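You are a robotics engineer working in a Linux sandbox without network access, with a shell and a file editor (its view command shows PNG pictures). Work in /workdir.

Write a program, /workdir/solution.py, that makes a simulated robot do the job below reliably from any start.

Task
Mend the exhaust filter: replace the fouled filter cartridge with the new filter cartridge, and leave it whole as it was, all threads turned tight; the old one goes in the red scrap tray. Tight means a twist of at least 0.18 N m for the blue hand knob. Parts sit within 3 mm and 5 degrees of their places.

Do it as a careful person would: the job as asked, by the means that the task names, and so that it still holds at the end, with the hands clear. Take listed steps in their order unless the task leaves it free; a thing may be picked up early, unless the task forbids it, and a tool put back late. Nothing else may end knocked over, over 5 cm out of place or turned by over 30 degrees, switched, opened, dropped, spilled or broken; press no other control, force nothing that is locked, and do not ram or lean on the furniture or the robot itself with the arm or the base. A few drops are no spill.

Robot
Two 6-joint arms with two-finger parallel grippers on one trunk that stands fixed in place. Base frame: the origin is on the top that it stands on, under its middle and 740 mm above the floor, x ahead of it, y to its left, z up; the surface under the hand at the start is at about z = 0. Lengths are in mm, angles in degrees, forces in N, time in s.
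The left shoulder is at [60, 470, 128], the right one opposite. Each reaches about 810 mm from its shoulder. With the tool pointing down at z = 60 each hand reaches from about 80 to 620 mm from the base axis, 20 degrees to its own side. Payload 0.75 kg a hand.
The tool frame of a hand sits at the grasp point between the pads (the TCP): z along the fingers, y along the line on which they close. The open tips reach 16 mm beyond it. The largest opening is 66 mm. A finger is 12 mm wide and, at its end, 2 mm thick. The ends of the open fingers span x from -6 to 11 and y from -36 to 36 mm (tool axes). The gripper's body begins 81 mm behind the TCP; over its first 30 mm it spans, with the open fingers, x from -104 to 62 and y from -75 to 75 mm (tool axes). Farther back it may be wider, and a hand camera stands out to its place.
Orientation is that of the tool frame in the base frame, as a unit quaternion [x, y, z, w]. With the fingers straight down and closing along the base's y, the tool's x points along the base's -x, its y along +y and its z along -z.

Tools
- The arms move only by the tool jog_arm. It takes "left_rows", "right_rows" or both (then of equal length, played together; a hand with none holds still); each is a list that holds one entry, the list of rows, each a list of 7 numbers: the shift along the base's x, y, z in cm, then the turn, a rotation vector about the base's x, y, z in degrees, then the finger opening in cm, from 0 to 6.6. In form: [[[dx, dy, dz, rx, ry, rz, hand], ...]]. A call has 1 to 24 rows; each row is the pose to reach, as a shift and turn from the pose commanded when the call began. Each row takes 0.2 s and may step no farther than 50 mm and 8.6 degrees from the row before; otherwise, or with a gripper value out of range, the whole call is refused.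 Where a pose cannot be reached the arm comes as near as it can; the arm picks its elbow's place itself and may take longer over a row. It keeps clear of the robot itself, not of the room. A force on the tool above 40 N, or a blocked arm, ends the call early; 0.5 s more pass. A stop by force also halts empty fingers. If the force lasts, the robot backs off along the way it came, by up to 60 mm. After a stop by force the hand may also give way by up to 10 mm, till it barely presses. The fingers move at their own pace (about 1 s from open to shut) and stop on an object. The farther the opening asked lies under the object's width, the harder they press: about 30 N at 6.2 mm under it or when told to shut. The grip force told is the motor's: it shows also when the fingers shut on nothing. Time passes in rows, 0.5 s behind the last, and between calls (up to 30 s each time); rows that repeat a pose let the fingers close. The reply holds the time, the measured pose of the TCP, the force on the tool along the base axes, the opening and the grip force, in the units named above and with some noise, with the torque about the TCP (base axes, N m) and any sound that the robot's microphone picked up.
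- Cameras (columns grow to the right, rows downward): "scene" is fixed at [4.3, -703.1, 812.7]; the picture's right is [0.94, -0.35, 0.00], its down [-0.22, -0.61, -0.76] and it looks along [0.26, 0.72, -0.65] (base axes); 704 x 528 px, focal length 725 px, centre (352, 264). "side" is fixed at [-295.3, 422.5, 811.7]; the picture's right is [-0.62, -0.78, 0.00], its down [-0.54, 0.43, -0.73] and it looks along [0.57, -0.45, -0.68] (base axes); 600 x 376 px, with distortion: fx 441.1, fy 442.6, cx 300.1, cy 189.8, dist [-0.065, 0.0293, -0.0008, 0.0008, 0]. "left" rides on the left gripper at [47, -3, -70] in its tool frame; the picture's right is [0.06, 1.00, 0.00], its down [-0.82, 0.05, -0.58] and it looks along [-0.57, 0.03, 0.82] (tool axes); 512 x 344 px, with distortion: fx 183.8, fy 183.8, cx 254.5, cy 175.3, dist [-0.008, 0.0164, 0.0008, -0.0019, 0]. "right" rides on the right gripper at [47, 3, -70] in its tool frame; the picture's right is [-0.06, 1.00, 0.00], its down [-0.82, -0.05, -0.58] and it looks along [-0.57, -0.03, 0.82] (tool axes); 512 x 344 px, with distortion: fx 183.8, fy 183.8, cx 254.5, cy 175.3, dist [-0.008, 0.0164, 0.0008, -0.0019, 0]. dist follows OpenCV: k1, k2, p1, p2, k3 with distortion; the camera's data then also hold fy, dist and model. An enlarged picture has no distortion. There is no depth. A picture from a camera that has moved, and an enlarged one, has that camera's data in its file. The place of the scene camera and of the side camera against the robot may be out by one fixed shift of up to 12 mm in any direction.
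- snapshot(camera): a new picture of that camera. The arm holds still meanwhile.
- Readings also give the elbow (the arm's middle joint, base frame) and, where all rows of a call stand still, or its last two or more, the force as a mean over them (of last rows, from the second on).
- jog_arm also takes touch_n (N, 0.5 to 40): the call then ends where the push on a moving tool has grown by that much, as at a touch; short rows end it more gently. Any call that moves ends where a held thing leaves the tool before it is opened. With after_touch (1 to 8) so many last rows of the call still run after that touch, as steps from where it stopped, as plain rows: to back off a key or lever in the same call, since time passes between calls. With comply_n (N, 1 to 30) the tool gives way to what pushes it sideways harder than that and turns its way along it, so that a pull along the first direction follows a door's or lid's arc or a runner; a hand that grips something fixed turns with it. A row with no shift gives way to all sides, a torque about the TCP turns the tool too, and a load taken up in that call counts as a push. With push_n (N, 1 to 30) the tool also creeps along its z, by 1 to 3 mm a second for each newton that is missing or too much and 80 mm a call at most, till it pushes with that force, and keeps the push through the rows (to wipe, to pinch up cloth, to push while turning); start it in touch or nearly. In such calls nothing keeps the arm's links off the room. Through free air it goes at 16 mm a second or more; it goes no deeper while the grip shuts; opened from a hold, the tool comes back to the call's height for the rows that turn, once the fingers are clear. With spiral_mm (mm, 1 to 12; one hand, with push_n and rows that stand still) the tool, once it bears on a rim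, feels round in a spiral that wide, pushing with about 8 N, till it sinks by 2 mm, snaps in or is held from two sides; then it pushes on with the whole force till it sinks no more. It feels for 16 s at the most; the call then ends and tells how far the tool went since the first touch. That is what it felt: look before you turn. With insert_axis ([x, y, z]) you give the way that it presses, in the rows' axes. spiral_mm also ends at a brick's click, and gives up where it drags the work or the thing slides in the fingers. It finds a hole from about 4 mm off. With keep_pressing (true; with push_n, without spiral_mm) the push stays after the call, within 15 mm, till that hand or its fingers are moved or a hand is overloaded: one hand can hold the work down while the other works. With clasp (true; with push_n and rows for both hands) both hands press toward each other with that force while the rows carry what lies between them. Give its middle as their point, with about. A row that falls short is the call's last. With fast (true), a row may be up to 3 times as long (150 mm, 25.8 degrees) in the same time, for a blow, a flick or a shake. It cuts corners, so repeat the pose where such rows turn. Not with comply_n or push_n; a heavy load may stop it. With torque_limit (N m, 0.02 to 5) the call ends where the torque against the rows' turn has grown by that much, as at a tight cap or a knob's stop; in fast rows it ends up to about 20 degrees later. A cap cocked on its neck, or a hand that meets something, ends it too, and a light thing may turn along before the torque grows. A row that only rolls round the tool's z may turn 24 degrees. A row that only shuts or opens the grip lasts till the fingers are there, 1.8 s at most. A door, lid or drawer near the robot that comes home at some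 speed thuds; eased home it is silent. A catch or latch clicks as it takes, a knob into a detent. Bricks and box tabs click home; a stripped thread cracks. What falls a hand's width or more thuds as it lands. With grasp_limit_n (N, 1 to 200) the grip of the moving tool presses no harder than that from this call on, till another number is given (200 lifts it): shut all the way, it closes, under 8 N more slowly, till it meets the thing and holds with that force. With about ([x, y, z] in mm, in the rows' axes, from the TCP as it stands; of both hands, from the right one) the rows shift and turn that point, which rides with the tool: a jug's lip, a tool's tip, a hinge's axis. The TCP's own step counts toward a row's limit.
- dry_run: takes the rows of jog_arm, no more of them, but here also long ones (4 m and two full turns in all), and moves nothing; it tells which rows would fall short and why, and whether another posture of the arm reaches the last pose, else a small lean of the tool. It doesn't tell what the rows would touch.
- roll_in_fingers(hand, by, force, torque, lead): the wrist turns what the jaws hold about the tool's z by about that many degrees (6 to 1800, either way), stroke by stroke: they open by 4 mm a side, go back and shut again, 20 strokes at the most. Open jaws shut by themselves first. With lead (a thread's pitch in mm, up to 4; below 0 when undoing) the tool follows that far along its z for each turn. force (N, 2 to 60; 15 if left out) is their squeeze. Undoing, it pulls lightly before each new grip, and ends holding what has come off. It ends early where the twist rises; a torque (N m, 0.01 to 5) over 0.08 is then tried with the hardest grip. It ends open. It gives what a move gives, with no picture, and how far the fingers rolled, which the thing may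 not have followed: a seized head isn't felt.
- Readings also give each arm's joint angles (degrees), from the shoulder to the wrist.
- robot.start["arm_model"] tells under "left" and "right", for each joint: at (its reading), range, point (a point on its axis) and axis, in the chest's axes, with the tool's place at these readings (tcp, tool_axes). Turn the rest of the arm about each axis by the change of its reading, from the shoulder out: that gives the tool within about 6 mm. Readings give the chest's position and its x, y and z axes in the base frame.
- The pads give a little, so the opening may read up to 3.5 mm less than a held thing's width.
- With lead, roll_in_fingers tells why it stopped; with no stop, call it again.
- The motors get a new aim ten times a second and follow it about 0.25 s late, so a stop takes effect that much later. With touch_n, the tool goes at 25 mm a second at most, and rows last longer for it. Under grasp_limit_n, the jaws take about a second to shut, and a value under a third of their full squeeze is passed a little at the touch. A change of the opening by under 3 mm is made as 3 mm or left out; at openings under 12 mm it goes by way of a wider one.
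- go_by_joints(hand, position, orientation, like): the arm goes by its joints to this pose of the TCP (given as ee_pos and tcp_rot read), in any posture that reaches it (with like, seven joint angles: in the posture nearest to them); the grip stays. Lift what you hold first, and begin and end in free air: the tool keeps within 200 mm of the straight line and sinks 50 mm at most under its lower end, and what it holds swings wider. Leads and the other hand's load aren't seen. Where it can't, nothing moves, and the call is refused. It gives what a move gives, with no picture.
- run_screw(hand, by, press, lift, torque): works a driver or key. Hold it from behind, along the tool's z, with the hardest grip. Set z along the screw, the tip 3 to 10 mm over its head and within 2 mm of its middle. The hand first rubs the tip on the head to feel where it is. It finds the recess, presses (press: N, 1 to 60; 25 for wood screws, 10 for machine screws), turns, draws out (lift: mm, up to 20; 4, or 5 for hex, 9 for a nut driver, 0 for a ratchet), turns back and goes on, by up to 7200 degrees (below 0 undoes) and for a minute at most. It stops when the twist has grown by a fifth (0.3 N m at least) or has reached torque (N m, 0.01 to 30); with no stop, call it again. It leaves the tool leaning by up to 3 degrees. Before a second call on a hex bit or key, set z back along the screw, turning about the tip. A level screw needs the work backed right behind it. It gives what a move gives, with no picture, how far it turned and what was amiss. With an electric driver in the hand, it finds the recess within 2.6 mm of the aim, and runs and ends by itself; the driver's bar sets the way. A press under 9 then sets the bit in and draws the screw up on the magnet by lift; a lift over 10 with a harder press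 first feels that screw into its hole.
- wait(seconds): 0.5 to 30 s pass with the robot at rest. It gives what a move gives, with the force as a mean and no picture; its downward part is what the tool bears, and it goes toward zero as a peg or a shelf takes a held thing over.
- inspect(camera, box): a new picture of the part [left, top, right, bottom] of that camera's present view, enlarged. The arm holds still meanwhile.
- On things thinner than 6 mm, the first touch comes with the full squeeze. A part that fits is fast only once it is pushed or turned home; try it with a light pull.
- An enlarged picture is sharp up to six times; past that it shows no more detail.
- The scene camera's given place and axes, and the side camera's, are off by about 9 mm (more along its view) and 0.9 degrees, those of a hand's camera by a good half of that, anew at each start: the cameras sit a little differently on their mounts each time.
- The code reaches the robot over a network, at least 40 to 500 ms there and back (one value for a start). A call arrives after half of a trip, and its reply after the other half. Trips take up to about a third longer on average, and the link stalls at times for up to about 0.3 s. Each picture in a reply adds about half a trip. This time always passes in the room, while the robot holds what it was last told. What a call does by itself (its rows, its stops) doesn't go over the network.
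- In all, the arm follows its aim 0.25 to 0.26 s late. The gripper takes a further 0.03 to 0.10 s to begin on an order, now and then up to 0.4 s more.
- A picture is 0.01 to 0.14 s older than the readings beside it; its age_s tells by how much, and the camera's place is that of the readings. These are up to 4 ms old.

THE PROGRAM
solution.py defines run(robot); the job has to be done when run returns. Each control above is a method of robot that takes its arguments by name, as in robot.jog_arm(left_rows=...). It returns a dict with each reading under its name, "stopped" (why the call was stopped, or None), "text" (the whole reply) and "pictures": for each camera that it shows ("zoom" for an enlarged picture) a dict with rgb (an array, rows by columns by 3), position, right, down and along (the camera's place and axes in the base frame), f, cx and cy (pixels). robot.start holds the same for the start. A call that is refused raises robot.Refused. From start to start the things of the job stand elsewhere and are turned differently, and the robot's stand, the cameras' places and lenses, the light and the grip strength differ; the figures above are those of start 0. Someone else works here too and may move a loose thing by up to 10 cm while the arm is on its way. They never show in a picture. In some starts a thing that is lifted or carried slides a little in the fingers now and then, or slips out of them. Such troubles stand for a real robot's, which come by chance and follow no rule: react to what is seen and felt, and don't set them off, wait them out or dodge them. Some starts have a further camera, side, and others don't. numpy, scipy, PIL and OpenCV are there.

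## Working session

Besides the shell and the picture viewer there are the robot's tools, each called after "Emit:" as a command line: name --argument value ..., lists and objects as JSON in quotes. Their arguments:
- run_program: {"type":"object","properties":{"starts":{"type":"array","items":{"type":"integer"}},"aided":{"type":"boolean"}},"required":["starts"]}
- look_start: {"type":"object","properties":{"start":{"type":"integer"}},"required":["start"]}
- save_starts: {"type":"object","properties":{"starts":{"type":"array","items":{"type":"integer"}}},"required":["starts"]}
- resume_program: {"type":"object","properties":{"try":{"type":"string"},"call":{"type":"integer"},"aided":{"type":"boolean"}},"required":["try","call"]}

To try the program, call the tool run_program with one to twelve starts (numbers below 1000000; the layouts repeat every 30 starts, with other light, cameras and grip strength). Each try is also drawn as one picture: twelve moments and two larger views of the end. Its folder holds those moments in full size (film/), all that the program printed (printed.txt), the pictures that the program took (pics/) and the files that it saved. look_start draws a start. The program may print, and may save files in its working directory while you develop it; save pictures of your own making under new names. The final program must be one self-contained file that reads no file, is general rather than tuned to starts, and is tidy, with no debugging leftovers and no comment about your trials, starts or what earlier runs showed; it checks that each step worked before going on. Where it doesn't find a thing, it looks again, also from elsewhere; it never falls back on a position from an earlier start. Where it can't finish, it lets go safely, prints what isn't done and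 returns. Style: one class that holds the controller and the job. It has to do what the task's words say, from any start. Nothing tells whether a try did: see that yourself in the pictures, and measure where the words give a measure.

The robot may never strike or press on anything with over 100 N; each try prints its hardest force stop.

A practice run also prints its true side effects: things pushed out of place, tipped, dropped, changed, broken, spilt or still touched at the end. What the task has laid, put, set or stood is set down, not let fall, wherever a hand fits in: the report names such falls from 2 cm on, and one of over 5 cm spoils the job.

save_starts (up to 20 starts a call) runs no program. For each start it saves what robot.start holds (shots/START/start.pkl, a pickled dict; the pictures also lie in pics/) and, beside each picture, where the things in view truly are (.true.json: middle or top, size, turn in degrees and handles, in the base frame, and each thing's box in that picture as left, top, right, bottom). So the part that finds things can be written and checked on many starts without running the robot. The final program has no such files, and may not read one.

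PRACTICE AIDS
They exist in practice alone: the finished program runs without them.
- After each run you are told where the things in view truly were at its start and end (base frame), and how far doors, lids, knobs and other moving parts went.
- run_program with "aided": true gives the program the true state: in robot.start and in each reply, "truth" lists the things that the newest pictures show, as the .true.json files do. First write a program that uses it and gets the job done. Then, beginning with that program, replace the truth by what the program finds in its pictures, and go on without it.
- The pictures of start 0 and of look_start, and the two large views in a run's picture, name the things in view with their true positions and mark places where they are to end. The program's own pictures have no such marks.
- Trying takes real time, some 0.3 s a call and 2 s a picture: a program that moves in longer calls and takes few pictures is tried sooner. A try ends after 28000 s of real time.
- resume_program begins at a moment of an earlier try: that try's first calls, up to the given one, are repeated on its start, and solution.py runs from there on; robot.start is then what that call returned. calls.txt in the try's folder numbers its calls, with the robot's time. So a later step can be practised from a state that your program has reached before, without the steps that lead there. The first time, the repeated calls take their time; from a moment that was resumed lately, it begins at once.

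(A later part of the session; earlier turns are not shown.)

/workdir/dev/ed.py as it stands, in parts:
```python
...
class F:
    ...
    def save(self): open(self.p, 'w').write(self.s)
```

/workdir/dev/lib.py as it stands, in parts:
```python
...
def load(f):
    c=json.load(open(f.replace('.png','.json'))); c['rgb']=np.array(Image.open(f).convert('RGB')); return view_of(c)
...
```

```bash
cd /workdir; cat src/p1_geometry.py
```

```text
"""Replaces the cartridge of an exhaust filter with a two-armed robot.

Lengths are in mm and angles in degrees. A pose is a 4 x 4 matrix; a part's own frame has its
origin in the middle of its foot and z along its axis.
"""
from contextlib import suppress
from copy import copy
from itertools import product
from types import SimpleNamespace as Record

import cv2
import numpy as np
from numpy.linalg import inv, norm
from scipy import ndimage
from scipy.optimize import least_squares
from scipy.spatial.transform import Rotation

UP = np.array([0.0, 0.0, 1.0])


# ------------------------------------------------------------------ poses

def unit(v):
    return np.asarray(v, float) / norm(v, axis=-1, keepdims=True)


def wrap(angle, period=360.0):
    return (angle + period / 2) % period - period / 2


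def turn(rotvec):
    return Rotation.from_rotvec(np.array(rotvec, float), degrees=True).as_matrix()


def turn_of(R):
    return Rotation.from_matrix(R).as_rotvec(degrees=True)


def frame(p=(0, 0, 0), R=np.eye(3)):
    T = np.eye(4)
    T[:3, :3], T[:3, 3] = R, p
    return T


def upright(p, yaw=0.0):
    return frame(p, turn(yaw * UP))


def raised(T, height):
    return frame(height * UP) @ T


def put(T, points):
    return np.asarray(points, float) @ T[:3, :3].T + T[:3, 3]


def yaw_of(T):
    return np.degrees(np.arctan2(T[1, 0] - T[0, 1], T[0, 0] + T[1, 1]))


def lean_of(T):
    return np.degrees(np.arccos(np.clip(T[2, 2], -1, 1)))


def stands(T):
    return lean_of(T) < 20


def lies(T):
    return 20 <= lean_of(T) <= 160


def heading_of(T):
    """The direction towards which the pose's z leans."""
    return np.degrees(np.arctan2(T[1, 2], T[0, 2]))


def spun(T, yaw):
    """T turned about the vertical through its origin."""
    return frame(T[:3, 3], turn(yaw * UP) @ T[:3, :3])


def nudged(T, change, pivot=(0, 0, 0)):
    """T shifted by change[:3] and turned by change[3:] about its own axes through its point pivot."""
    R = turn(change[3:])
    return frame(change[:3]) @ T @ frame(pivot - R @ pivot, R)


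def change_to(T, other, pivot=(0, 0, 0)):
    """The change with which nudged takes T to the other pose."""
    return np.r_[put(other, pivot) - put(T, pivot), turn_of(T[:3, :3].T @ other[:3, :3])]


def pointing(p, yaw=0.0, tilt=0.0):
    """A tool pose with the fingers down, their tips swung by tilt towards the heading yaw."""
    return frame(p, turn(yaw * UP) @ turn([0, 180 - tilt, 0]))


# ------------------------------------------------------------------ arms

JOINT_RANGE = np.array([[-174, -90, 10, -174, -104, -174], [174, 80, 165, 174, 125, 174]])
STEADY_RANGE = np.array([[-170, -60, 22, -120, 20, -168], [170, 77, 140, 120, 122, 168]])


def arm_pose(arm, q):
    """The tool pose at these joint angles: waist, shoulder, elbow, forearm roll, wrist, roll."""
    upper = Rotation.from_euler("ZY", q[:2], degrees=True).as_matrix()
    fore = upper @ turn([0, q[2], 0])
    hand = fore @ Rotation.from_euler("ZYZ", q[3:], degrees=True).as_matrix()
    return frame(arm.shoulder + arm.links @ [upper[:, 2], fore[:, 2], hand[:, 2]], hand)


def arm_joints(arm, T):
    """The joint angles for a tool pose, elbow up; out of reach, the elbow comes out straight."""
    upper, fore, hand = arm.links
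    x, y, z = wrist = T[:3, 3] - hand * T[:3, 2] - arm.shoulder
    bend = np.arccos(np.clip((wrist @ wrist - upper ** 2 - fore ** 2) / (2 * upper * fore), -1, 1))
    lean = np.arctan2(np.hypot(x, y), z) - np.arctan2(fore * np.sin(bend), upper + fore * np.cos(bend))
    waist = np.arctan2(y, x)
    rest = Rotation.from_euler("ZY", [waist, lean + bend]).inv() * Rotation.from_matrix(T[:3, :3])
    return np.degrees([waist, lean, bend, *rest.as_euler("ZYZ")])


def reach_margin(arm, T):
    """By how many degrees the joints keep inside the range in which the arm is steady."""
    q = arm_joints(arm, T)
    return min(*(q - STEADY_RANGE[0]), *(STEADY_RANGE[1] - q))


def wrist_line(arm, T):
    """Points along the middle of the wrist and of the outer forearm."""
    q = arm_joints(arm, T)
    fore = Rotation.from_euler("ZY", [q[0], q[1] + q[2]], degrees=True).apply(UP)
    wrist = put(T, -arm.links[2] * UP)
    return wrist - np.array([*(T[:3, 2] * d for d in (-80, -40, 0)), *(fore * d for d in (40, 80, 120))])


def tilt_cost(tilt):
    return abs(tilt) / 2 + tilt ** 2 / 60


def eased(length):
    """Shares of a way that is this many full steps long, starting and ending gently."""
    steps = [0.35, 0.7, *[1] * int(np.ceil(length - 2.3)), 0.7, 0.4, 0.15] if length > 1 else \
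        [0.6, 0.3, 0.1] if length > 0.3 else [1]
    return np.cumsum(steps) / np.sum(steps)


# ------------------------------------------------------------------ pictures

ANY, BRIGHT = np.zeros(3), np.full(3, 1 / 3)
BLUE, RED, BROWN = np.array([[-0.8, -0.2, 1.0], [1.0, -0.7, -0.3], [1.0, 0.0, -1.0]])


def view_of(picture):
    """A picture with its lens and the pose of its camera."""
    axes = np.column_stack([picture["right"], picture["down"], picture["along"]])
    return Record(rgb=np.asarray(picture["rgb"], np.float32), size=np.array(picture["rgb"].shape[1::-1]),
                  f=np.array([picture["f"], picture.get("fy", picture["f"])], float),
                  centre=np.array([picture["cx"], picture["cy"]], float) - 0.5,
                  dist=np.array(picture.get("dist", [0] * 5), float),
                  pose=frame(picture["position"], Rotation.from_matrix(axes).as_matrix()),
                  clear=np.ones(picture["rgb"].shape[:2], np.uint8))


def project(view, points):
    q = (np.asarray(points, float) - view.pose[:3, 3]) @ view.pose[:3, :3]
    x, y = (np.clip(q[..., i] / np.maximum(q[..., 2], 1e-3), -3, 3) for i in range(2))
    k1, k2, p1, p2, k3 = view.dist
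    r2 = x * x + y * y
    gain = 1 + r2 * (k1 + r2 * (k2 + r2 * k3))
    return np.stack([x * gain + 2 * p1 * x * y + p2 * (r2 + 2 * x * x),
                     y * gain + p1 * (r2 + 2 * y * y) + 2 * p2 * x * y], -1) * view.f + view.centre


def point_at(view, pixel, height):
    """The point at this height that the pixel shows."""
    flat = cv2.undistortPoints(((pixel - view.centre) / view.f).reshape(1, 1, 2), np.eye(3), view.dist)
    ray = view.pose[:3, :3] @ np.append(flat, 1)
    return view.pose[:3, 3] + ray * (height - view.pose[2, 3]) / min(ray[2], -0.05)


def scale_at(view, point):
    """Pixels to the millimetre at this point."""
    return view.f[0] / max((point - view.pose[:3, 3]) @ view.pose[:3, 2], 1.0)


def inside(view, pixels, margin=0):
    return np.all((pixels >= margin) & (pixels <= view.size - 1 - margin), axis=-1)


def sample(view, pixels):
    at = [pixels[..., 1], pixels[..., 0]]
    return np.stack([ndimage.map_coordinates(view.rgb[..., c], at, order=1, mode="nearest")
                     for c in range(3)], -1)


def tint(rgb, colour):
    """How strongly pixels lean to this colour, whatever their brightness."""
    return rgb @ colour / (rgb.mean(-1) + 15)


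def blank(view, corners):
    """Marks the part of the picture that the solid with these corners covers."""
    cv2.fillConvexPoly(view.clear, cv2.convexHull(np.rint(project(view, corners)).astype(np.int32)), 0)


def visible(view, points, others=()):
    """Which points are in the picture and not behind the fingers or the other (shape, pose) pairs."""
    pixels = project(view, points)
    column, row = np.moveaxis(np.clip(np.rint(pixels).astype(int), 0, view.size - 1), -1, 0)
    seen = inside(view, pixels, 3) & (view.clear[row, column] > 0)
    for shape, pose in others:
        seen &= ~hidden(shape, put(inv(pose), points), put(inv(pose), view.pose[:3, 3]), 1.5)
    return seen


# ------------------------------------------------------------------ shapes
# An edge is a row of 12: point, tangent, outward direction, and the colour that drops going outward.
# A body is a turned solid, given by rows of (z, radius, depth of its lobes) from the foot up.

LOBES = 7


def edges_of(points, tangents, outward, colour):
    return np.hstack(np.broadcast_arrays(points, tangents, outward, colour))


def line(a, b, count, outward, colour):
    return edges_of(np.linspace(a, b, count), unit(np.subtract(b, a)), np.array(outward), colour)


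def circle(radius, z, count, colour):
    a = np.linspace(0, 2 * np.pi, count, endpoint=False)
    radial = np.c_[np.cos(a), np.sin(a), 0 * a]
    return edges_of(radial * radius + z * UP, np.cross(UP, radial), radial, colour)


def shape_of(body, colour=ANY, marks=(), leans=(0,)):
    """A body, the colour of its outline, further edges that go with it, and the leans at which it can rest."""
    body = np.array([(*row, 0)[:3] for row in body], float)
    return Record(body=body, colour=colour, marks=np.vstack([np.zeros((0, 12)), *marks]), leans=leans,
                  length=body[-1, 0], middle=body[[0, -1], 0].mean() * UP)


def surround(shape, pose, margin):
    """Points all round the shape at this pose, with this many mm to spare."""
    rings = [circle(radius + margin, z, 12, ANY)[:, :3] for z, radius, _ in shape.body]
    return put(pose, np.vstack([*rings, shape.marks[:, :3] + margin * shape.marks[:, 6:9]]))


def lowest(shape, pose):
    return surround(shape, pose, 0)[:, 2].min()


def resting(shape, spot, R):
    """The pose at which the shape, turned by R, rests with its middle over the spot."""
    return frame(spot - R @ shape.middle * (1, 1, 0) - lowest(shape, frame(R=R)) * UP, R)


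def rests(shape, spot, lean, headings):
    """The poses at which the shape rests over the spot, leaning towards each of the headings."""
    return [resting(shape, spot, turn(heading * UP) @ turn([0, lean, 0]))
            for heading in (headings if lean % 180 else [0])]


def laid(shape, grip, spot, lean):
    """A held shape at rest over the spot, leaning about the line on which the fingers close, hand uppermost."""
    hinge = unit(grip[1, :3] * (1, 1, 0))
    return min((resting(shape, spot, turn(side * lean * hinge)) for side in (-1, 1)),
               key=lambda pose: (pose @ inv(grip))[2, 2])


def turned(shape, poses):
    """The poses, and for a lobed shape also its other turns about its axis."""
    yaws = np.arange(0, 360 / LOBES, 10.3) if shape.body[:, 2].any() else [0]
    return [pose @ upright((0, 0, 0), yaw) for pose in poses for yaw in yaws]


def lobed(radius, depth, angle):
    return radius - depth * (1 - np.cos(LOBES * angle)) / 2


def hidden(shape, points, eye, margin=-0.35):
    """Which points the shape's body, grown by the margin, hides from the eye."""
    heights = shape.body[:, 0]
    z = np.unique(np.r_[heights, np.arange(heights[0], heights[-1], 2.0)])
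    rise = eye[2] - points[:, 2:]
    share = (z - points[:, 2:]) / np.where(np.abs(rise) < 1e-6, 1e-6, rise)
    x, y = (points[:, i, None] + share * (eye[i] - points[:, i, None]) for i in range(2))
    radius, depth = (np.interp(z, heights, shape.body[:, i]) for i in (1, 2))
    within = np.hypot(x, y) < lobed(radius, depth, np.arctan2(y, x)) + margin
    return np.any(within & (share > 0.002) & (share < 1), axis=1)


def outline(shape, eye):
    """The edges along which the body's surface turns away from the eye."""
    count = LOBES * int(np.clip(shape.body[:, 1].max(), 4, 16))
    a = np.linspace(0, 2 * np.pi, count, endpoint=False)
    z, radius, depth = (shape.body[:, i, None] for i in range(3))

    def surface(angle):
        r = lobed(radius, depth, angle)
        return np.stack([r * np.cos(angle), r * np.sin(angle), z + 0 * angle], -1)

    rings, along = surface(a), unit(surface(a + 1e-3) - surface(a - 1e-3))
    sides = unit(np.cross(along[:-1] + along[1:], np.diff(rings, axis=0)))
    top = np.broadcast_to(UP, (1, count, 3))
    faces = np.concatenate([-top, sides, top])
    facing = np.sum(faces * (eye - np.concatenate([rings[:1], rings])), -1)
    rim = (facing[:-1] > 0) != (facing[1:] > 0)
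    edges = [edges_of(rings[rim], along[rim], (faces[:-1] + faces[1:])[rim], shape.colour)]
    for i, k in zip(*np.nonzero((facing[1:-1] > 0) != np.roll(facing[1:-1] > 0, -1, axis=1))):
        n = (k + 1) % count
        share = facing[i + 1, k] / (facing[i + 1, k] - facing[i + 1, n])
        low, high = (rings[j, k] + share * (rings[j, n] - rings[j, k]) for j in (i, i + 1))
        if norm(high - low) > 6:
            edges.append(line(low, high, int(norm(high - low) / 3), sides[i, k], shape.colour))
    return np.vstack(edges)


# ------------------------------------------------------------------ fitting shapes to pictures

def edges_in(view, shape, pose, others):
    """The shape's edges that show in the picture: their rows, pixels and outward normals there,
    a choice of them that is evenly spaced, and the share of the shape that they make up."""
    eye = put(inv(pose), view.pose[:3, 3])
    rows = np.vstack([shape.marks, outline(shape, eye)])
    rows = rows[~hidden(shape, rows[:, :3], eye)]
    at, ahead, out = (project(view, put(pose, rows[:, :3] + 0.01 * d)) for d in (0, rows[:, 3:6], rows[:, 6:9]))
    across = unit(ahead - at + 1e-12)[:, ::-1] * [1, -1]
    across *= np.where(np.sum(across * (out - at), -1) < 0, -1, 1)[:, None]
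    tiles = np.rint(at / (2.5 * scale_at(view, put(pose, shape.middle)))) @ [1, 1e4]
    even = np.isin(np.arange(len(rows)), np.unique(tiles, return_index=True)[1])
    seen = visible(view, put(pose, rows[:, :3]), others)
    return Record(rows=rows[seen], at=at[seen], across=across[seen], even=even[seen],
                  shown=seen[even].sum() / max(1, even.sum()))


def contrast(drop, colours):
    """How much of its edge's colour a drop in red, green and blue holds; any change counts for ANY."""
    return np.where(colours.any(-1), np.maximum(np.sum(drop * colours, -1), 0), np.sqrt(np.mean(drop ** 2, -1)))


def search(view, shape, poses, span, others=()):
    """Slides the shape over the picture by up to span mm from each pose; the outcomes, best first."""
    scale = scale_at(view, put(poses[len(poses) // 2], shape.middle))
    stride = max(1, int(scale * max(0.7, span / 24)))
    blurred = cv2.GaussianBlur(view.rgb, (0, 0), 0.5 + 0.6 * stride)
    floor = 0.012 * blurred.mean(-1, keepdims=True) + 0.8
    slopes = np.stack([cv2.Sobel(blurred, cv2.CV_32F, *d) / 8 / floor for d in ((1, 0), (0, 1))], -2)
    outcomes = []
    for pose in poses:
        edges = edges_in(view, shape, pose, others)
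        if len(edges.at) < 30:
            continue
        middle = put(pose, shape.middle)
        count = int(span * scale_at(view, middle) / stride) + 1
        shifts = stride * np.mgrid[-count:count + 1, -count:count + 1].reshape(2, -1).T
        chosen = np.flatnonzero(edges.even)
        chosen = chosen[::1 + len(chosen) // 110]
        column, row = (np.clip(np.rint(edges.at[chosen, i, None]).astype(int) + shifts[:, i], 0, view.size[i] - 1)
                       for i in range(2))
        axes = np.stack([-edges.across[chosen], edges.across[chosen, ::-1] * [1, -1]], 1).astype(np.float32)
        drops, colours = axes[:, None] @ slopes[row, column], edges.rows[chosen, None, 9:].astype(np.float32)
        crossing = contrast(drops[:, :, 0], colours)
        skew = np.maximum(contrast(drops[:, :, 1], colours), contrast(-drops[:, :, 1], colours))
        score = np.mean((crossing - skew) / (crossing + skew + 1), axis=0) * min(1, edges.shown / 0.8)
        moved = point_at(view, project(view, middle) + shifts[score.argmax()], middle[2])
        outcomes.append(Record(score=score.max(), pose=frame(moved - middle) @ pose))
    return sorted(outcomes, key=lambda outcome: -outcome.score)


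def nearest_steps(view, edges, reach):
    """For each edge point, how far along its normal the picture shows that edge, and how surely."""
    at, across = edges.at, edges.across
    blur = min(1.6, 0.6 + reach / 8)
    offsets = np.arange(-np.ceil(reach + 2 * blur + 1), np.ceil(reach + 2 * blur + 1) + 0.1, 0.5)
    grid = at[:, None] + offsets[:, None] * across[:, None]
    strip = sum(sample(view, grid + s * across[:, None, ::-1] * [1, -1]) for s in (-1.2, 0, 1.2)) / 3
    drop = -2 * ndimage.gaussian_filter1d(strip, 2 * blur, axis=1, order=1, mode="nearest")
    strength = contrast(drop, edges.rows[:, None, 9:]) / (0.012 * ndimage.gaussian_filter1d(strip.mean(-1), 4) + 0.8)
    inner = strength[:, 1:-1]
    peaks = (inner >= strength[:, :-2]) & (inner > strength[:, 2:]) & (np.abs(offsets[1:-1]) <= reach)
    k = 1 + np.argmax(peaks * np.sqrt(inner) * np.exp(-0.7 * (offsets[1:-1] / reach) ** 2), axis=1)
    low, top, high = (strength[np.arange(len(k)), k + d] for d in (-1, 0, 1))
    found = offsets[k] + 0.25 * np.clip((low - high) / np.minimum(low - 2 * top + high, -1e-6), -1, 1)
    return found, np.clip(top - 0.6, 0, 2) / 2 * peaks.any(1)


def fit(view, shape, prior, spread, others=()):
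    """The pose near the prior at which the shape's edges meet the picture's.

    spread is how far the prior may be out, as a change for nudged. The result holds the pose, the
    share of the shape that is in view, the share of that which the picture bears out, and the
    weight of what the picture alone tells.
    """
    x = np.zeros(6)
    stiffness = np.diag(1 / np.square(spread, dtype=float))

    def placed(change):
        return nudged(prior, change, shape.middle)

    def depths(change):
        return np.sum(project(view, put(placed(change), edges.rows[:, :3])) * edges.across, -1)

    for millimetres in (3, 2, 1.2, 0.8, 0.6):
        edges = edges_in(view, shape, placed(x), others)
        if len(edges.at) < 20:
            return Record(pose=prior, support=0.0, shown=0.0)
        reach = max(2.0, millimetres * scale_at(view, put(placed(x), shape.middle)))
        found, trust = nearest_steps(view, edges, reach)
        miss = -found
        J = np.column_stack([depths(x + 0.01 * d) - depths(x) for d in np.eye(6)]) / 0.01
        for width in np.geomspace(reach / 1.5, max(0.6, reach / 4), 5):
            weighted = J.T * 0.5 * trust / (1 + (miss / width) ** 2) ** 2
            step = np.linalg.solve(weighted @ J + stiffness, weighted @ miss + stiffness @ x)
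            x, miss = x - step, miss - J @ step
    good = (np.abs(miss) < max(1.0, 0.5 * reach)) & (trust > 0.15)
    return Record(pose=placed(x), support=good[edges.even].mean(), shown=edges.shown, weight=weighted @ J)


def match(view, shape, priors, span, spread, others=()):
    """Searches for the shape within span mm of the priors and fits it; the best of up to three fits."""
    best = Record(pose=priors[0], support=0.0, shown=0.0)
    finds = search(view, shape, priors, span, others)
    if span > 18 and finds:
        finds = search(view, shape, [found.pose for found in finds[:6]], 12, others)
    for found in finds[:3]:
        seen = fit(view, shape, found.pose, spread, others)
        best = seen if seen.support > best.support else best
        if best.support > 0.78:
            break
    return best
```

```bash
cd /workdir; cat src/p2_parts.py; cat src/p5_run.py
```

```text
# ------------------------------------------------------------------ the things of the job

SEAT, RIM, KNOB_SEAT, THREAD_TOP, ROD_TIP, PITCH = 46.0, 52.0, 138.0, 143.7, 147.2, 1.0
TRAY_SIZE, TRAY_FLOOR, TRAY_RIM = np.array([150.0, 120.0]), 4.0, 35.0


def plate_edges(x=33.33, y=61.5, z=4.7):
    """The top edges of the filter's foot plate, but for where the pipes cross them."""
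    sides = [line((s * x, 2 - y, z), (s * x, y - 2, z), 60, (s, 0, 0), BRIGHT) for s in (-1, 1)]
    ends = [line((t * 17, s * y, z), (t * (x - 2), s * y, z), 10, (0, s, 0), BRIGHT)
            for s in (-1, 1) for t in (-1, 1)]
    return sides + ends


BASE = shape_of([(56, 3), (ROD_TIP - 0.7, 3), (ROD_TIP, 2.3)], ANY, [*plate_edges(), circle(21.5, SEAT, 60, -RED)])
CUP = shape_of([(5, 30), (SEAT - 1, 30)])
KNOB = shape_of([(0, 9), (12.29, 9), (12.3, 16.63, 2.47), (13.67, 18, 2.47), (23.63, 18, 2.47),
                 (25, 16.63, 2.47)], BLUE, leans=(0, 57, 90, 180))
DOME = shape_of([(0, 24.2), (82.7, 24.2), (87.8, 22.7), (91, 18), (92, 3.8)], ANY,
                [circle(3.8, 92, 40, -BRIGHT), circle(18.1, 91.1, 70, ANY), circle(22.5, 0, 60, ANY)], (0, 90, 180))
CARTRIDGE = shape_of([(0, 15.8), (0.8, 16.55), (65, 16.35), (65.1, 16.55), (73.3, 16.55), (74, 15.9)], ANY,
                     [circle(3.65, 74, 60, -BRIGHT), circle(16.6, 9, 70, ANY), circle(16.6, 65, 70, ANY)], (0, 90))


def finger_edges(side):
    """The outline of an open finger's end as the camera on its own hand sees it, in the tool frame."""
    back, front, rear, inner = np.array([(15.1, 45.55, -13.9), (8.75, 33.35, 16.1), (-1, 32.95, 15.2),
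                                         (-10.55, 35.25, -14.8)]) * (1, side, 1)
    pieces = ((front, back, (1, 0, 0)), (front, rear, (0, -side, 0)), (rear, inner, (0, -side, 0)))
    return [line(a + unit(b - a), b - unit(b - a), int(norm(b - a)), outward, -BRIGHT / 7) for a, b, outward in pieces]


FINGERS = shape_of([(-200, 0.1), (-199.9, 0.1)], ANY, [*finger_edges(-1), *finger_edges(1)])    # no body in view
FINGERS.middle = 10 * UP


def finger_corners(side, opening, margin=0):
    """Corners of the solid that holds one finger with its links, in the tool frame."""
    return [(x, side * (opening / 2 + y), z) for z, back, front, thick in ((17, -7, 11, 4), (-60, -22, 22, 65))
            for x in (back - margin / 2, front + margin / 2) for y in (-margin, thick + margin)]


def hand_points(opening):
    """Points on the fingers, the camera and the body of a gripper, in the tool frame; the tips come first."""
    fingers = [(x * (8 + 0.18 * d) + 2, y * (opening / 2 + 3 + 0.45 * d), 16 - d)
               for d in range(0, 90, 12) for x in (-1, 1) for y in (-1, 1)]
    camera = [(x, y, -66) for x in (35, 72) for y in (-25, 0, 25)]
    body = list(product(np.linspace(-104, 75, 15), np.linspace(-75, 75, 13), (-81, -111)))
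    return np.array(fingers + camera + body)


# ------------------------------------------------------------------ maps of the table

CELL = 4.0
TABLE = np.stack(np.meshgrid(np.arange(-140, 680, CELL), np.arange(-600, 600, CELL), 0.0, indexing="ij"), -1)[:, :, 0]


def distances_from(point):
    return norm(TABLE[..., :2] - point[:2], axis=-1)


def top_view(view, mask, height=0.0, others=()):
    """A mask of the picture laid out over the table's cells, as it would lie at this height."""
    points = TABLE + height * UP
    pixels = project(view, points).astype(np.float32)
    cells = cv2.remap(mask.astype(np.uint8), pixels, None, cv2.INTER_NEAREST) > 0
    cells[cells] = visible(view, points[cells], others)
    return cells


def tray_in(views):
    """The pose of the red patch that is most like the scrap tray in size, and how unlike it is."""
    best = Record(pose=None, unlike=1.0)
    for view in views:
        red = top_view(view, tint(cv2.GaussianBlur(view.rgb, (0, 0), 1), RED) > 0.8, 25)
        labels, count = ndimage.label(ndimage.binary_closing(red, iterations=4))
        for label in range(1, count + 1):
            centre, sides, yaw = cv2.minAreaRect(TABLE[labels == label][:, :2].astype(np.float32))
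            unlike = norm(np.sort(sides)[::-1] / TRAY_SIZE - 1)
            if unlike < best.unlike:
                best = Record(pose=upright([*centre, 0], yaw + 90 * (sides[0] < sides[1])), unlike=unlike)
    return best


def beyond(pose, size, points):
    """How far the points lie outside the rectangle of this size round the pose; negative inside."""
    return np.max(np.abs(put(inv(pose), points)[..., :2]) - np.divide(size, 2), axis=-1)


def is_brown(view, pose):
    """Whether the cartridge at this pose has the colour of a fouled one."""
    points = put(pose, np.vstack([circle(10, z, 12, ANY)[:, :3] for z in (55, 65, 74)]))
    return np.median(tint(sample(view, project(view, points)), BROWN)) > 0.38


def wrong_end(view, pose):
    """Whether the cartridge at this pose shows the wide bore of its foot at its top, or no such bore at its foot."""
    eye = put(inv(pose), view.pose[:3, 3])
    z = CARTRIDGE.length * (eye[2] > CARTRIDGE.middle[2])
    rings = put(pose, np.array([circle(radius, z, 24, ANY)[:, :3] for radius in (5.2, 6.2, 10, 12.5)]))
    if unit(eye - z * UP)[2] * (1 if z else -1) < 0.35 or not visible(view, rings).all():
        return False
    inner, outer = np.percentile(sample(view, project(view, rings)).mean(-1).reshape(2, -1), 30, axis=1)
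    return (inner < 0.7 * outer) == (z > 0)


def right_way_round(view, shape, seen, spread, others):
    """The fit, turned end for end if the picture speaks for that."""
    flipped = fit(view, shape, seen.pose @ frame(shape.length * UP, turn([180, 0, 0])), spread, others)
    wrong = wrong_end(view, seen.pose) if shape is CARTRIDGE else flipped.support > seen.support + 0.05
    return flipped if wrong else seen


def guesses(views, shape, lean, spot, reach, others):
    """Places within reach of the spot over which the shape may be resting at this lean, likeliest first."""
    step = 14 if lean else 9
    tiles = TABLE[::step, ::step][distances_from(spot)[::step, ::step] < reach]
    found = []
    for view in views:
        poses = [pose for tile in tiles[visible(view, tiles + 25 * UP)]
                 for pose in rests(shape, tile, lean, range(0, 180, 12))]
        found += search(view, shape, poses, 0.6 * step * CELL, others)[:30] if poses else []
    places = []
    for guess in sorted(found, key=lambda guess: -guess.score):
        place = put(guess.pose, shape.middle) * (1, 1, 0)
        if all(norm(place - other) > 25 for other in places):
            places.append(place)
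    return places


def bare_pixels(view):
    """The pixels that show plain table, and those that show the black of the robot."""
    logs = np.log(cv2.GaussianBlur(view.rgb, (0, 0), 1.3) + 12)
    light = logs.mean(-1, keepdims=True)
    layers = np.dstack([light, 3 * (logs - light)])
    slope = norm(np.dstack([cv2.Sobel(layers, cv2.CV_32F, *d) / 8 for d in ((1, 0), (0, 1))]), axis=-1)
    clear = view.clear > 0
    smooth = clear & (slope < max(0.016, 2.8 * np.percentile(slope[clear], 30)))
    usual = np.median(layers[smooth], axis=0)
    black = ndimage.binary_opening(layers[..., 0] < usual[0] - 0.75, iterations=3)
    labels, _ = ndimage.label(ndimage.binary_opening(smooth & ~black, iterations=2, border_value=1))
    wide = np.bincount(labels.ravel()) > 0.035 * clear.sum()
    grey = norm(layers[..., 1:] - usual[1:], axis=-1) < 0.3
    return (labels > 0) & wide[labels] & grey, ndimage.binary_dilation(black, iterations=4)


def clutter_heights(taken):
    """Heights to allow for over the cells that something unknown covers; wide things may be tall."""
    wide = ndimage.distance_transform_edt(taken) * CELL > 14
    whole = ndimage.distance_transform_edt(~wide) * CELL < 14 + 30
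    depth = ndimage.distance_transform_edt(whole) * CELL - 30
    return np.where(depth > 0, np.minimum(2.2 * depth + 20, 275), 0)


def clearance_field(heights):
    """For each cell and each level above it, the distance to the nearest thing."""
    return ndimage.distance_transform_edt(np.arange(0, 340, 8.0) >= heights[..., None], sampling=(CELL, CELL, 8))


def clearance(field, points):
    index = (points - TABLE[0, 0]) / (CELL, CELL, 8)
    return ndimage.map_coordinates(field, index.T, order=1, mode="nearest").min()


def run(robot):
    FilterJob(robot).work()
```

```bash
cd /workdir; for f in src/r[1-6].py src/d1.py src/t1.py src/t2.py; do echo "=== $f"; wc -l $f; done; cat src/r6.py; cat src/r5.py; ls; ls shots | head -50
```

```text
=== src/r1.py
9 src/r1.py
=== src/r2.py
28 src/r2.py
=== src/r3.py
37 src/r3.py
=== src/r4.py
50 src/r4.py
=== src/r5.py
24 src/r5.py
=== src/r6.py
17 src/r6.py
=== src/d1.py
142 src/d1.py
=== src/t1.py
87 src/t1.py
=== src/t2.py
86 src/t2.py


def run(robot):
    j = Dev(Counter(robot)); j.wake()
    def spin(arm):
        for a in (-arm.q[5] - 160, 80, 80, 80, 80, -160, -160, 160):
            j.roll(arm, a); print('   lead', (arm_joints(arm, arm.command) - arm.q).round(2), 'q', arm.q.round(2))
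    for arm in j.arms:
        print(arm.name, 'unsynced', arm.q); spin(arm)
        p = j.tool(arm)[:3, 3] * (1, 1, 0) + (0, 20 * arm.side, 305)
        r = robot.go_by_joints(hand=arm.name, position=p.tolist(), orientation=[0, 1, 0, 0], like=j.reply[arm.name + '_joint angles'])
        print(r['text'][:100].split('\n')[0], r['t'], r['stopped']); j.read(r)
        arm.command = pointing(p)
        print('synced', change_to(arm.command, j.tool(arm)), (arm_joints(arm, arm.command) - arm.q).round(2))
        for i in range(2):
            j.jog(arm, [arm.command] * 3); print('still', change_to(arm.command, j.tool(arm)))
        spin(arm)


def restore(robot, path):
    j = Dev(Counter(robot, int(path.split('_')[-1][:-4])))
    keep = j.robot
    j.__dict__.update(pickle.load(open('/workdir/runs/' + path, 'rb')))
    j.robot = keep
    j.clutter_field = clearance_field(np.maximum(j.clutter, 1))
    for p in j.parts: p.shape = {'knob': KNOB, 'dome': DOME}.get(p.name, CARTRIDGE)
    return j


def run(robot):
    j = restore(robot, '031_start86/state_screw_247.pkl')
    arm = j.arms[1]
    follow = j.follow
    def logged(arm, path, free=True):
        r = follow(arm, path, free)
        goal = arm_joints(arm, path[-1]) - arm.offsets
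        print('n%2d' % len(path), 'q-goal', (arm.q - goal).round(2), 'lead', (arm_joints(arm, arm.command) - arm.q).round(2), 'sag', arm.sag.round(2))
        return r
    j.follow = logged
    j.line_up(arm)
    print(j.reply['text'][:300])
L
__pycache__
build.sh
dev
pics
runs
shots
solution.py
src
src_v1
src_v2
src_v3
src_v4
start0
tab.py
v
0
1
10
100
11
12
13
14
15
16
17
18
19
2
20
21
22
23
24
25
26
27
28
29
3
4
5
6
7
8
81
82
83
84
85
86
87
88
89
9
90
91
92
93
94
95
96
97
98
99
```

```bash
cd /workdir; cat start0/pics/000_scene.true.json 2>/dev/null | head -80; ls start0/pics; ls shots/0 shots/0/* | head -30; ls runs/042_start119/pics | head -150; head -60 runs/042_start119/calls.txt | cut -c1-200
```

```text
000_left.json
000_left.png
000_right.json
000_right.png
000_scene.json
000_scene.png
000_side.json
000_side.png
shots/0/start.pkl

shots/0:
pics
start.pkl

shots/0/pics:
000_left.json
000_left.png
000_left.true.json
000_right.json
000_right.png
000_right.true.json
000_scene.json
000_scene.png
000_scene.true.json
000_side.json
000_side.png
000_side.true.json
000_left.json
000_left.png
000_right.json
000_right.png
000_scene.json
000_scene.png
000_side.json
000_side.png
002_left.json
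002_left.png
003_right.json
003_right.png
011_left.json
011_left.png
014_left.json
014_left.png
016_left.json
016_left.png
020_right.json
020_right.png
023_right.json
023_right.png
025_right.json
025_right.png
029_zoom.json
029_zoom.png
032_zoom.json
032_zoom.png
035_zoom.json
035_zoom.png
038_zoom.json
038_zoom.png
044_zoom.json
044_zoom.png
047_zoom.json
047_zoom.png
050_zoom.json
050_zoom.png
054_right.json
054_right.png
055_zoom.json
055_zoom.png
110_zoom.json
110_zoom.png
112_zoom.json
112_zoom.png
116_zoom.json
116_zoom.png
125_zoom.json
125_zoom.png
129_zoom.json
129_zoom.png
131_zoom.json
131_zoom.png
137_zoom.json
137_zoom.png
141_zoom.json
141_zoom.png
148_zoom.json
148_zoom.png
153_zoom.json
153_zoom.png
155_zoom.json
155_zoom.png
160_zoom.json
160_zoom.png
162_left.json
162_left.png
165_zoom.json
165_zoom.png
173_zoom.json
173_zoom.png
176_left.json
176_left.png
181_zoom.json
181_zoom.png
183_zoom.json
183_zoom.png
187_zoom.json
187_zoom.png
191_zoom.json
191_zoom.png
193_zoom.json
193_zoom.png
196_zoom.json
196_zoom.png
207_zoom.json
207_zoom.png
211_zoom.json
211_zoom.png
217_zoom.json
217_zoom.png
219_zoom.json
219_zoom.png
222_left.json
222_left.png
223_zoom.json
223_zoom.png
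228_zoom.json
228_zoom.png
230_zoom.json
230_zoom.png
234_zoom.json
234_zoom.png
237_zoom.json
237_zoom.png
239_zoom.json
239_zoom.png
243_zoom.json
243_zoom.png
248_zoom.json
248_zoom.png
252_zoom.json
252_zoom.png
258_zoom.json
258_zoom.png
260_zoom.json
260_zoom.png
264_zoom.json
264_zoom.png
267_zoom.json
267_zoom.png
269_zoom.json
269_zoom.png
336_zoom.json
336_zoom.png
1 1.5 s wait
2 1.9 s snapshot
3 2.4 s snapshot
4 5.5 s jog_arm
5 6.6 s go_by_joints
6 10.6 s jog_arm
7 11.6 s go_by_joints
8 14.9 s jog_arm
9 15.2 s snapshot
10 17.8 s jog_arm
11 18.1 s snapshot
12 20.5 s jog_arm
13 20.8 s snapshot
14 26.6 s jog_arm
15 29.9 s jog_arm
16 30.3 s snapshot
17 32.6 s jog_arm
18 32.9 s snapshot
19 35.2 s jog_arm
20 35.5 s snapshot
21 41.2 s jog_arm
22 45.6 s jog_arm
23 46.0 s inspect
24 53.1 s jog_arm
25 53.5 s inspect
26 60.0 s jog_arm
27 60.3 s inspect
28 67.0 s jog_arm
29 67.3 s inspect
30 73.7 s jog_arm
31 78.5 s jog_arm
32 83.5 s jog_arm
33 83.8 s inspect
34 90.6 s jog_arm
35 90.9 s inspect
36 97.4 s jog_arm
37 97.7 s inspect
38 121.3 s jog_arm
39 125.9 s jog_arm
40 126.2 s snapshot
41 127.6 s inspect
42 132.2 s jog_arm
43 136.8 s jog_arm
44 141.4 s jog_arm
45 142.9 s jog_arm
46 144.9 s jog_arm
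47 146.6 s jog_arm
48 150.4 s jog_arm
49 151.9 s jog_arm
50 155.7 s jog_arm
51 157.2 s jog_arm
52 158.8 s jog_arm
53 162.6 s jog_arm
54 164.2 s jog_arm
55 168.1 s jog_arm
56 169.1 s jog_arm
57 170.7 s jog_arm
58 174.6 s jog_arm
59 176.7 s jog_arm
60 180.6 s jog_arm
```

```bash
cd /workdir; cat src/d1.py; cat src/r1.py src/r2.py src/r3.py src/r4.py; cat shots/0/pics/000_scene.true.json; python3 - <<'E'
import json,glob
for s in range(30):
    for c in ('scene','side'):
        try: d=json.load(open(f'shots/{s}/pics/000_{c}.true.json'))
        except: continue
        t=d if isinstance(d,list) else d.get('things',d)
        r=[(x.get('name'),x.get('turn') or x.get('turn_deg') or x.get('yaw')) for x in t if 'dome' in x.get('name','') or 'cartr' in x.get('name','') or 'knob' in x.get('name','')]
        print(s,r);break
E
```

```text
import pickle, time
from PIL import Image
np.set_printoptions(precision=2, suppress=True, linewidth=170)


def overlay(v, fits, s=1):
    im = cv2.resize(np.clip(v.rgb + (v.clear[..., None] == 0) * np.array([0, 15, 30]), 0, 255).astype(np.uint8), None, fx=s, fy=s, interpolation=cv2.INTER_CUBIC)
    for f in fits:
        for p, g in zip((f[0] + .5) * s, f[1]):
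            cv2.circle(im, (int(p[0]), int(p[1])), 0 if s == 1 else 1, (0, 255, 0) if g else (255, 0, 0), -1)
    return im


class Counter:
    def __init__(self, robot, n=0): self.robot, self.n, self.start, self.Refused = robot, n, robot.start, robot.Refused

    def __getattr__(self, name):
        def call(**k):
            self.n += 1
            return getattr(self.robot, name)(**k)
        return call


LOG = open('log.txt', 'w', buffering=1)
def log(*a): print(*a, file=LOG)


_match = match
JOB = []
def match(view, shape, priors, span, spread, others=()):
    r = _match(view, shape, priors, span, spread, others)
    self, prior = JOB[0], priors[len(priors) // 2]
    name = [n for n in ('KNOB', 'BASE', 'DOME', 'CARTRIDGE', 'FINGERS') if globals()[n] is shape][0]
    if name == 'FINGERS':
        log('  fingers %.2f' % r.support, change_to(view.arm.nominal_mount, inv(r.pose) @ view.pose)); return r
    if hasattr(r, 'points'):
        view.fits.append((project(view, put(r.pose, r.points)), r.good))
    Image.fromarray(overlay(view, view.fits[-2:])).save('o%03d.jpg' % view.number, quality=92)
    if self.verbose:
        log('  v%d %s sup %.2f sh %.2f d %s at %s lean %.1f' % (view.number, name, r.support, r.shown, change_to(prior, r.pose, shape.middle)[:3].round(1), r.pose[:3, 3].round(1), lean_of(r.pose)))
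        pickle.dump(dict(rgb=view.rgb.astype(np.uint8), f=view.f, centre=view.centre, dist=view.dist, pose=view.pose, clear=view.clear, name=name, priors=priors, others=others, held=view.held, base=self.base, fit=r.pose, spread=spread, span=span), open('m%03d.pkl' % view.number, 'wb'))
    return r


class Dev(FilterJob):
    def __init__(self, robot):
        super().__init__(robot); JOB.append(self)

    def turn_knob(self, arm, angle, *a, **k):
        r = super().turn_knob(arm, angle, *a, **k)
        if abs(angle) >= 100: log('  lead', (arm_joints(arm, arm.command) - arm.q).round(2), 'sag', arm.sag.round(2))
        if abs(angle) < 100: log('  turn %.0f q %.0f twist %.2f z %.2f' % (angle, arm.q[5], arm.twist, self.knob.pose[2, 3]))
        return r

    def find_tray(self, *a):
        super().find_tray(*a); log('  tray', self.tray[:2, 3], round(yaw_of(self.tray)))

    def recover(self, part):
        import sys; log('RECOVER', repr(sys.exception()), self.robot.n); 'dropped' in repr(sys.exception()) or print('>', sys.exception())
        self.dump('recover'); super().recover(part)

    count = 0
    t = 0

    def read(self, reply):
        super().read(reply)
        self.t = reply['t']; self.reply = reply
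        if 'out of reach' in reply['text']: log('   SHORT', [l for l in reply['text'].split('\n') if 'out of reach' in l][0][:200])
        if reply['stopped']: log('   STOP %.0f:' % self.t, reply['stopped'][:140])
        for line in reply['text'].split('\n'):
            if 'sound' in line.lower() or 'heard' in line.lower(): log('   SOUND %.0f' % self.t, line[:160])

    def look(self, arm, points=None):
        v = super().look(arm, points)
        self.count += 1; v.number = self.count; v.fits = []
        v.held = arm.held.name if arm.held else None
        if points is None and self.verbose: pickle.dump(dict(rgb=v.rgb.astype(np.uint8), f=v.f, centre=v.centre, dist=v.dist, pose=v.pose, clear=v.clear), open('s%03d.pkl' % v.number, 'wb'))
        return v

    verbose = False

    def find_filter(self, views):
        if not super().find_filter(views): return False
        for a in self.arms: log(a.name, a.offsets, change_to(a.nominal_mount, a.mount))
        log('base', self.base[:2, 3], 'sightings', len(self.sightings))
        self.verbose = True
        for v in views: pickle.dump(dict(rgb=v.rgb.astype(np.uint8), f=v.f, centre=v.centre, dist=v.dist, pose=self.camera_of(v), clear=v.clear), open('s%03d.pkl' % v.number, 'wb'))
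        return True

    def settle(self, arm, goal, point=(0, 0, 0), *a, **k):
        n = self.robot.n
        ok = super().settle(arm, goal, point, *a, **k)
        log('  settle', ok, self.robot.n - n, change_to(goal, self.tool(arm), point)[:5].round(1), 'z %.0f' % goal[2, 3])
        return ok

    def press(self, arm, goal, depth, *a, **k):
        r = super().press(arm, goal, depth, *a, **k)
        log('  press %.0f short %.1f' % (depth, r), change_to(goal, self.tool(arm))[:3], 'F', arm.force, 'foot', self.pose_of(arm.held)[:3, 3] if arm.held else '')
        return r

    def plan_pick(self, part, place):
        t = time.process_time()
        way = super().plan_pick(part, place)
        if way is None: return None
        arm, yaw, tilt = way.arm, way.yaw, way.tilt
        log('  plan', part.name, arm.name, way.along, put(part.pose, part.shape.middle), 'lean %.0f tilt %.0f yaw %.0f sway %.0f cpu %.1f' % (lean_of(part.pose), tilt, yaw, way.sway, time.process_time() - t))
        return way

    def locate(self, part, *a):
        t = time.process_time()
        log('LOCATE', part.name, self.robot.n)
        super().locate(part, *a)
        log('  located', put(part.pose, part.shape.middle), 'lean %.0f heading %.0f low %.1f cpu %.1f' % (lean_of(part.pose), heading_of(part.pose), lowest(part.shape, part.pose), time.process_time() - t))

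    def set_down(self, arm, place):
        T = place @ inv(arm.grip)
        log('  set_down', place[:3, 3], 'lean %.0f tool tilt %.0f' % (lean_of(place), 180 - lean_of(T)))
        return super().set_down(arm, place)

    def set_fingers(self, arm, opening, *a):
        super().set_fingers(arm, opening, *a)
        if opening == 0: log('  width %.1f' % arm.width)

    def dump(self, name):
        robot, self.robot = self.robot, None
        sightings, self.sightings = self.sightings, []
        pickle.dump({k: v for k, v in self.__dict__.items() if k != 'clutter_field'}, open('state_%s_%d.pkl' % (name, robot.n), 'wb'))
        self.robot, self.sightings = robot, sightings


def traced(name):
    def method(self, *a, **k):
        log('%s  call %d t %.0f' % (name.upper(), self.robot.n, self.t), *[x.name for x in a if hasattr(x, 'name')])
        self.dump(name)
        return getattr(FilterJob, name)(self, *a, **k)
    setattr(Dev, name, method)


for _name in ('unscrew', 'shove', 'pick', 'set_aside', 'scrap', 'thread', 'screw', 'tighten'):
    if hasattr(FilterJob, _name): traced(_name)


def run(robot):
    j = Dev(Counter(robot))
    try:
        j.work()
    except Exception as e:
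        import traceback; traceback.print_exc(file=LOG); print('FAILED', repr(e))
    j.dump('end')


def restore(robot, path):
    j = Dev(Counter(robot, int(path.split('_')[-1][:-4])))
    keep = j.robot
    j.__dict__.update(pickle.load(open('/workdir/runs/' + path, 'rb')))
    j.robot = keep
    for p in j.parts: p.shape = {'knob': KNOB, 'dome': DOME}.get(p.name, CARTRIDGE)
    return j


def run(robot):
    j = restore(robot, '017_start4/state_tighten_270.pkl')
    arm = j.arms[0]
    for stroke in range(4):
        j.regrip(arm)
        out = []
        while arm.q[5] < 100:
            ok = j.roll(arm, 60, 3, torque_limit=0.15)
            out.append('%.0f:%.2f/%.1f' % (arm.q[5], arm.torque[2], arm_joints(arm, arm.command)[5] - arm.q[5]))
            if not ok: print(j.reply['stopped']); break
        print(' '.join(out), arm.width)
        j.knob.pose = raised(j.knob.pose, -0.8)
        if not ok: break
    for i in range(3):
        j.read(robot.wait(seconds=0.5)); print(arm.q[5], arm.torque)
    for i in range(3):
        j.roll(arm, 2, 1); print(arm.q[5], arm.torque)


class Dropper(Dev):
    def __init__(self, robot):
        super().__init__(robot)
        self.rng = np.random.default_rng(int(abs(robot.start['left_ee_pos'][0] * 1000)))
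        self.dropped = set()

    def lift(self, arm):
        super().lift(arm)
        part = arm.held
        key = (part.name, self.on_rod(part.pose))
        if key in self.dropped or key in DROP_NOT: return
        self.dropped.add(key)
        r = self.rng
        if True:
            place = self.free_place(arm, part)
            h = r.uniform(35, 70)
            T = raised(place, h) @ inv(arm.grip)
            self.travel(arm, T)
            self.slide(arm, nudged(T, np.r_[0, 0, 0, 0, r.uniform(18, 32), 0]))
        log('DROP', part.name, self.pose_of(part)[:3, 3])
        part.pose, arm.held = self.pose_of(part), None
        self.set_fingers(arm, OPEN)
        raise LookupError('dropped ' + part.name)


DROP_NOT = [('dome', True), ('knob', True)]


def run(robot):
    j = Dropper(Counter(robot))
    try:
        j.work()
    except Exception as e:
        import traceback; traceback.print_exc(file=LOG); print('FAILED', repr(e))
    j.dump('end')


class Dropper(Dev):
    def __init__(self, robot):
        super().__init__(robot)
        self.rng = np.random.default_rng(int(abs(robot.start['left_ee_pos'][0] * 1000)))
        self.dropped = set()

    shoved = set()

    def plan_pick(self, part, place):
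        if (part.name, part is self.old) in self.dropped and part.name not in self.shoved and not stands(part.pose):
            self.shoved.add(part.name)
            return None
        return super().plan_pick(part, place)

    def plan_shove(self, part):
        arm, path = super().plan_shove(part)
        log('  shove', arm.name, path[0][:3, 3], path[-1][:3, 3], 'tilt %.0f' % (180 - lean_of(path[0])))
        return arm, path

    def lift(self, arm):
        super().lift(arm)
        part = arm.held
        key = (part.name, self.on_rod(part.pose))
        if key in self.dropped or key in DROP_NOT: return
        self.dropped.add(key)
        r = self.rng
        if True:
            place = self.free_place(arm, part)
            h = r.uniform(35, 70)
            T = raised(place, h) @ inv(arm.grip)
            self.travel(arm, T)
            self.slide(arm, nudged(T, np.r_[0, 0, 0, 0, r.uniform(18, 32), 0]))
        log('DROP', part.name, self.pose_of(part)[:3, 3])
        part.pose, arm.held = self.pose_of(part), None
        self.set_fingers(arm, OPEN)
        raise LookupError('dropped ' + part.name)


DROP_NOT = [('dome', True), ('knob', True)]


def run(robot):
    j = Dropper(Counter(robot))
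    try:
        j.work()
    except Exception as e:
        import traceback; traceback.print_exc(file=LOG); print('FAILED', repr(e))
    j.dump('end')
{"time_s": 0.0, "things": [{"name": "new filter cartridge", "centre": [181.0, -83.0, 37.0], "size": [33.0, 33.0, 74.0], "yaw": 89.0, "tilt": 0, "foot_top_z": [0.0, 74.0], "box": [321, 365, 346, 418]}, {"name": "steel filter dome", "centre": [285.0, 30.0, 92.0], "size": [48.0, 48.0, 92.0], "yaw": -90.0, "tilt": 0, "foot_top_z": [46.0, 138.0], "box": [358, 264, 391, 324]}, {"name": "blue hand knob", "centre": [285.0, 30.0, 150.0], "size": [36.0, 36.0, 25.0], "yaw": -90.0, "tilt": 0, "foot_top_z": [138.0, 163.0], "box": [362, 249, 387, 273]}, {"name": "scrap", "top": [305.0, 315.0, 4.0], "size": [144.0, 114.0], "yaw": -90.0}, {"name": "red scrap tray", "centre": [305.0, 315.0, 18.0], "size": [150.0, 120.0, 35.0], "yaw": -90.0, "tilt": 0, "foot_top_z": [0.0, 35.0], "box": [286, 187, 372, 258]}, {"name": "filter leaflet", "centre": [588.0, 97.0, 133.0], "size": [420.0, 193.0, 265.0], "yaw": -77.0, "tilt": 0, "foot_top_z": [0.0, 265.0], "box": [407, 70, 690, 323]}]}0 [('new filter cartridge', 89.0), ('steel filter dome', -90.0), ('blue hand knob', -90.0)]
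1 [('new filter cartridge', 166.0), ('steel filter dome', -90.0), ('blue hand knob', -90.0)]
2 [('new filter cartridge', -93.0), ('steel filter dome', -90.0), ('blue hand knob', -90.0)]
3 [('new filter cartridge', 133.0), ('steel filter dome', -90.0), ('blue hand knob', -90.0)]
4 [('new filter cartridge', -144.0), ('steel filter dome', -90.0), ('blue hand knob', -90.0)]
5 [('new filter cartridge', -145.0), ('steel filter dome', -90.0), ('blue hand knob', -90.0)]
6 [('new filter cartridge', -103.0), ('steel filter dome', -90.0), ('blue hand knob', -90.0)]
7 [('new filter cartridge', -133.0), ('steel filter dome', -90.0), ('blue hand knob', -90.0)]
8 [('new filter cartridge', -102.0), ('steel filter dome', -90.0), ('blue hand knob', -90.0)]
9 [('new filter cartridge', 2.0), ('steel filter dome', -90.0), ('blue hand knob', -90.0)]
10 [('new filter cartridge', 88.0), ('steel filter dome', -90.0), ('blue hand knob', -90.0)]
11 [('new filter cartridge', 0.0), ('steel filter dome', -90.0), ('blue hand knob', -90.0)]
12 [('new filter cartridge', -116.0), ('steel filter dome', -90.0), ('blue hand knob', -90.0)]
13 [('new filter cartridge', 113.0), ('steel filter dome', -90.0), ('blue hand knob', -90.0)]
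14 [('new filter cartridge', -14.0), ('steel filter dome', -90.0), ('blue hand knob', -90.0)]
15 [('new filter cartridge', -30.0), ('steel filter dome', -90.0), ('blue hand knob', -90.0)]
16 [('new filter cartridge', -114.0), ('steel filter dome', -90.0), ('blue hand knob', -90.0)]
17 [('new filter cartridge', 23.0), ('steel filter dome', -90.0), ('blue hand knob', -90.0)]
18 [('new filter cartridge', -67.0), ('steel filter dome', -90.0), ('blue hand knob', -90.0)]
19 [('new filter cartridge', -3.0), ('steel filter dome', -90.0), ('blue hand knob', -90.0)]
20 [('new filter cartridge', 63.0), ('steel filter dome', -90.0), ('blue hand knob', -90.0)]
21 [('new filter cartridge', -79.0), ('steel filter dome', -90.0), ('blue hand knob', -90.0)]
22 [('new filter cartridge', 99.0), ('steel filter dome', -90.0), ('blue hand knob', -90.0)]
23 [('new filter cartridge', 170.0), ('steel filter dome', -90.0), ('blue hand knob', -90.0)]
24 [('new filter cartridge', -74.0), ('steel filter dome', -90.0), ('blue hand knob', -90.0)]
25 [('new filter cartridge', -19.0), ('steel filter dome', -90.0), ('blue hand knob', -90.0)]
26 [('new filter cartridge', -19.0), ('steel filter dome', -90.0), ('blue hand knob', -90.0)]
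27 [('new filter cartridge', -17.0), ('steel filter dome', -90.0), ('blue hand knob', -90.0)]
28 [('new filter cartridge', -55.0), ('steel filter dome', -90.0), ('blue hand knob', -90.0)]
29 [('new filter cartridge', -133.0), ('steel filter dome', -90.0), ('blue hand knob', -90.0)]
```

```bash
cd /workdir; mkdir -p v; python3 - <<'E'
from PIL import Image, ImageDraw
import glob
fs=sorted(glob.glob('runs/042_start119/pics/*_zoom.png'))
W,H=320,215
im=Image.new('RGB',(W*6,H*7))
for i,f in enumerate(fs[:42]):
    p=Image.open(f).convert('RGB').resize((W,H)); ImageDraw.Draw(p).text((2,2),f.split('/')[-1][:3],fill=(255,0,255))
    im.paste(p,(i%6*W,i//6*H))
im.save('v/m119.png')
print(len(fs), Image.open(fs[0]).size)
E
```

```text
47 (512, 346)
```

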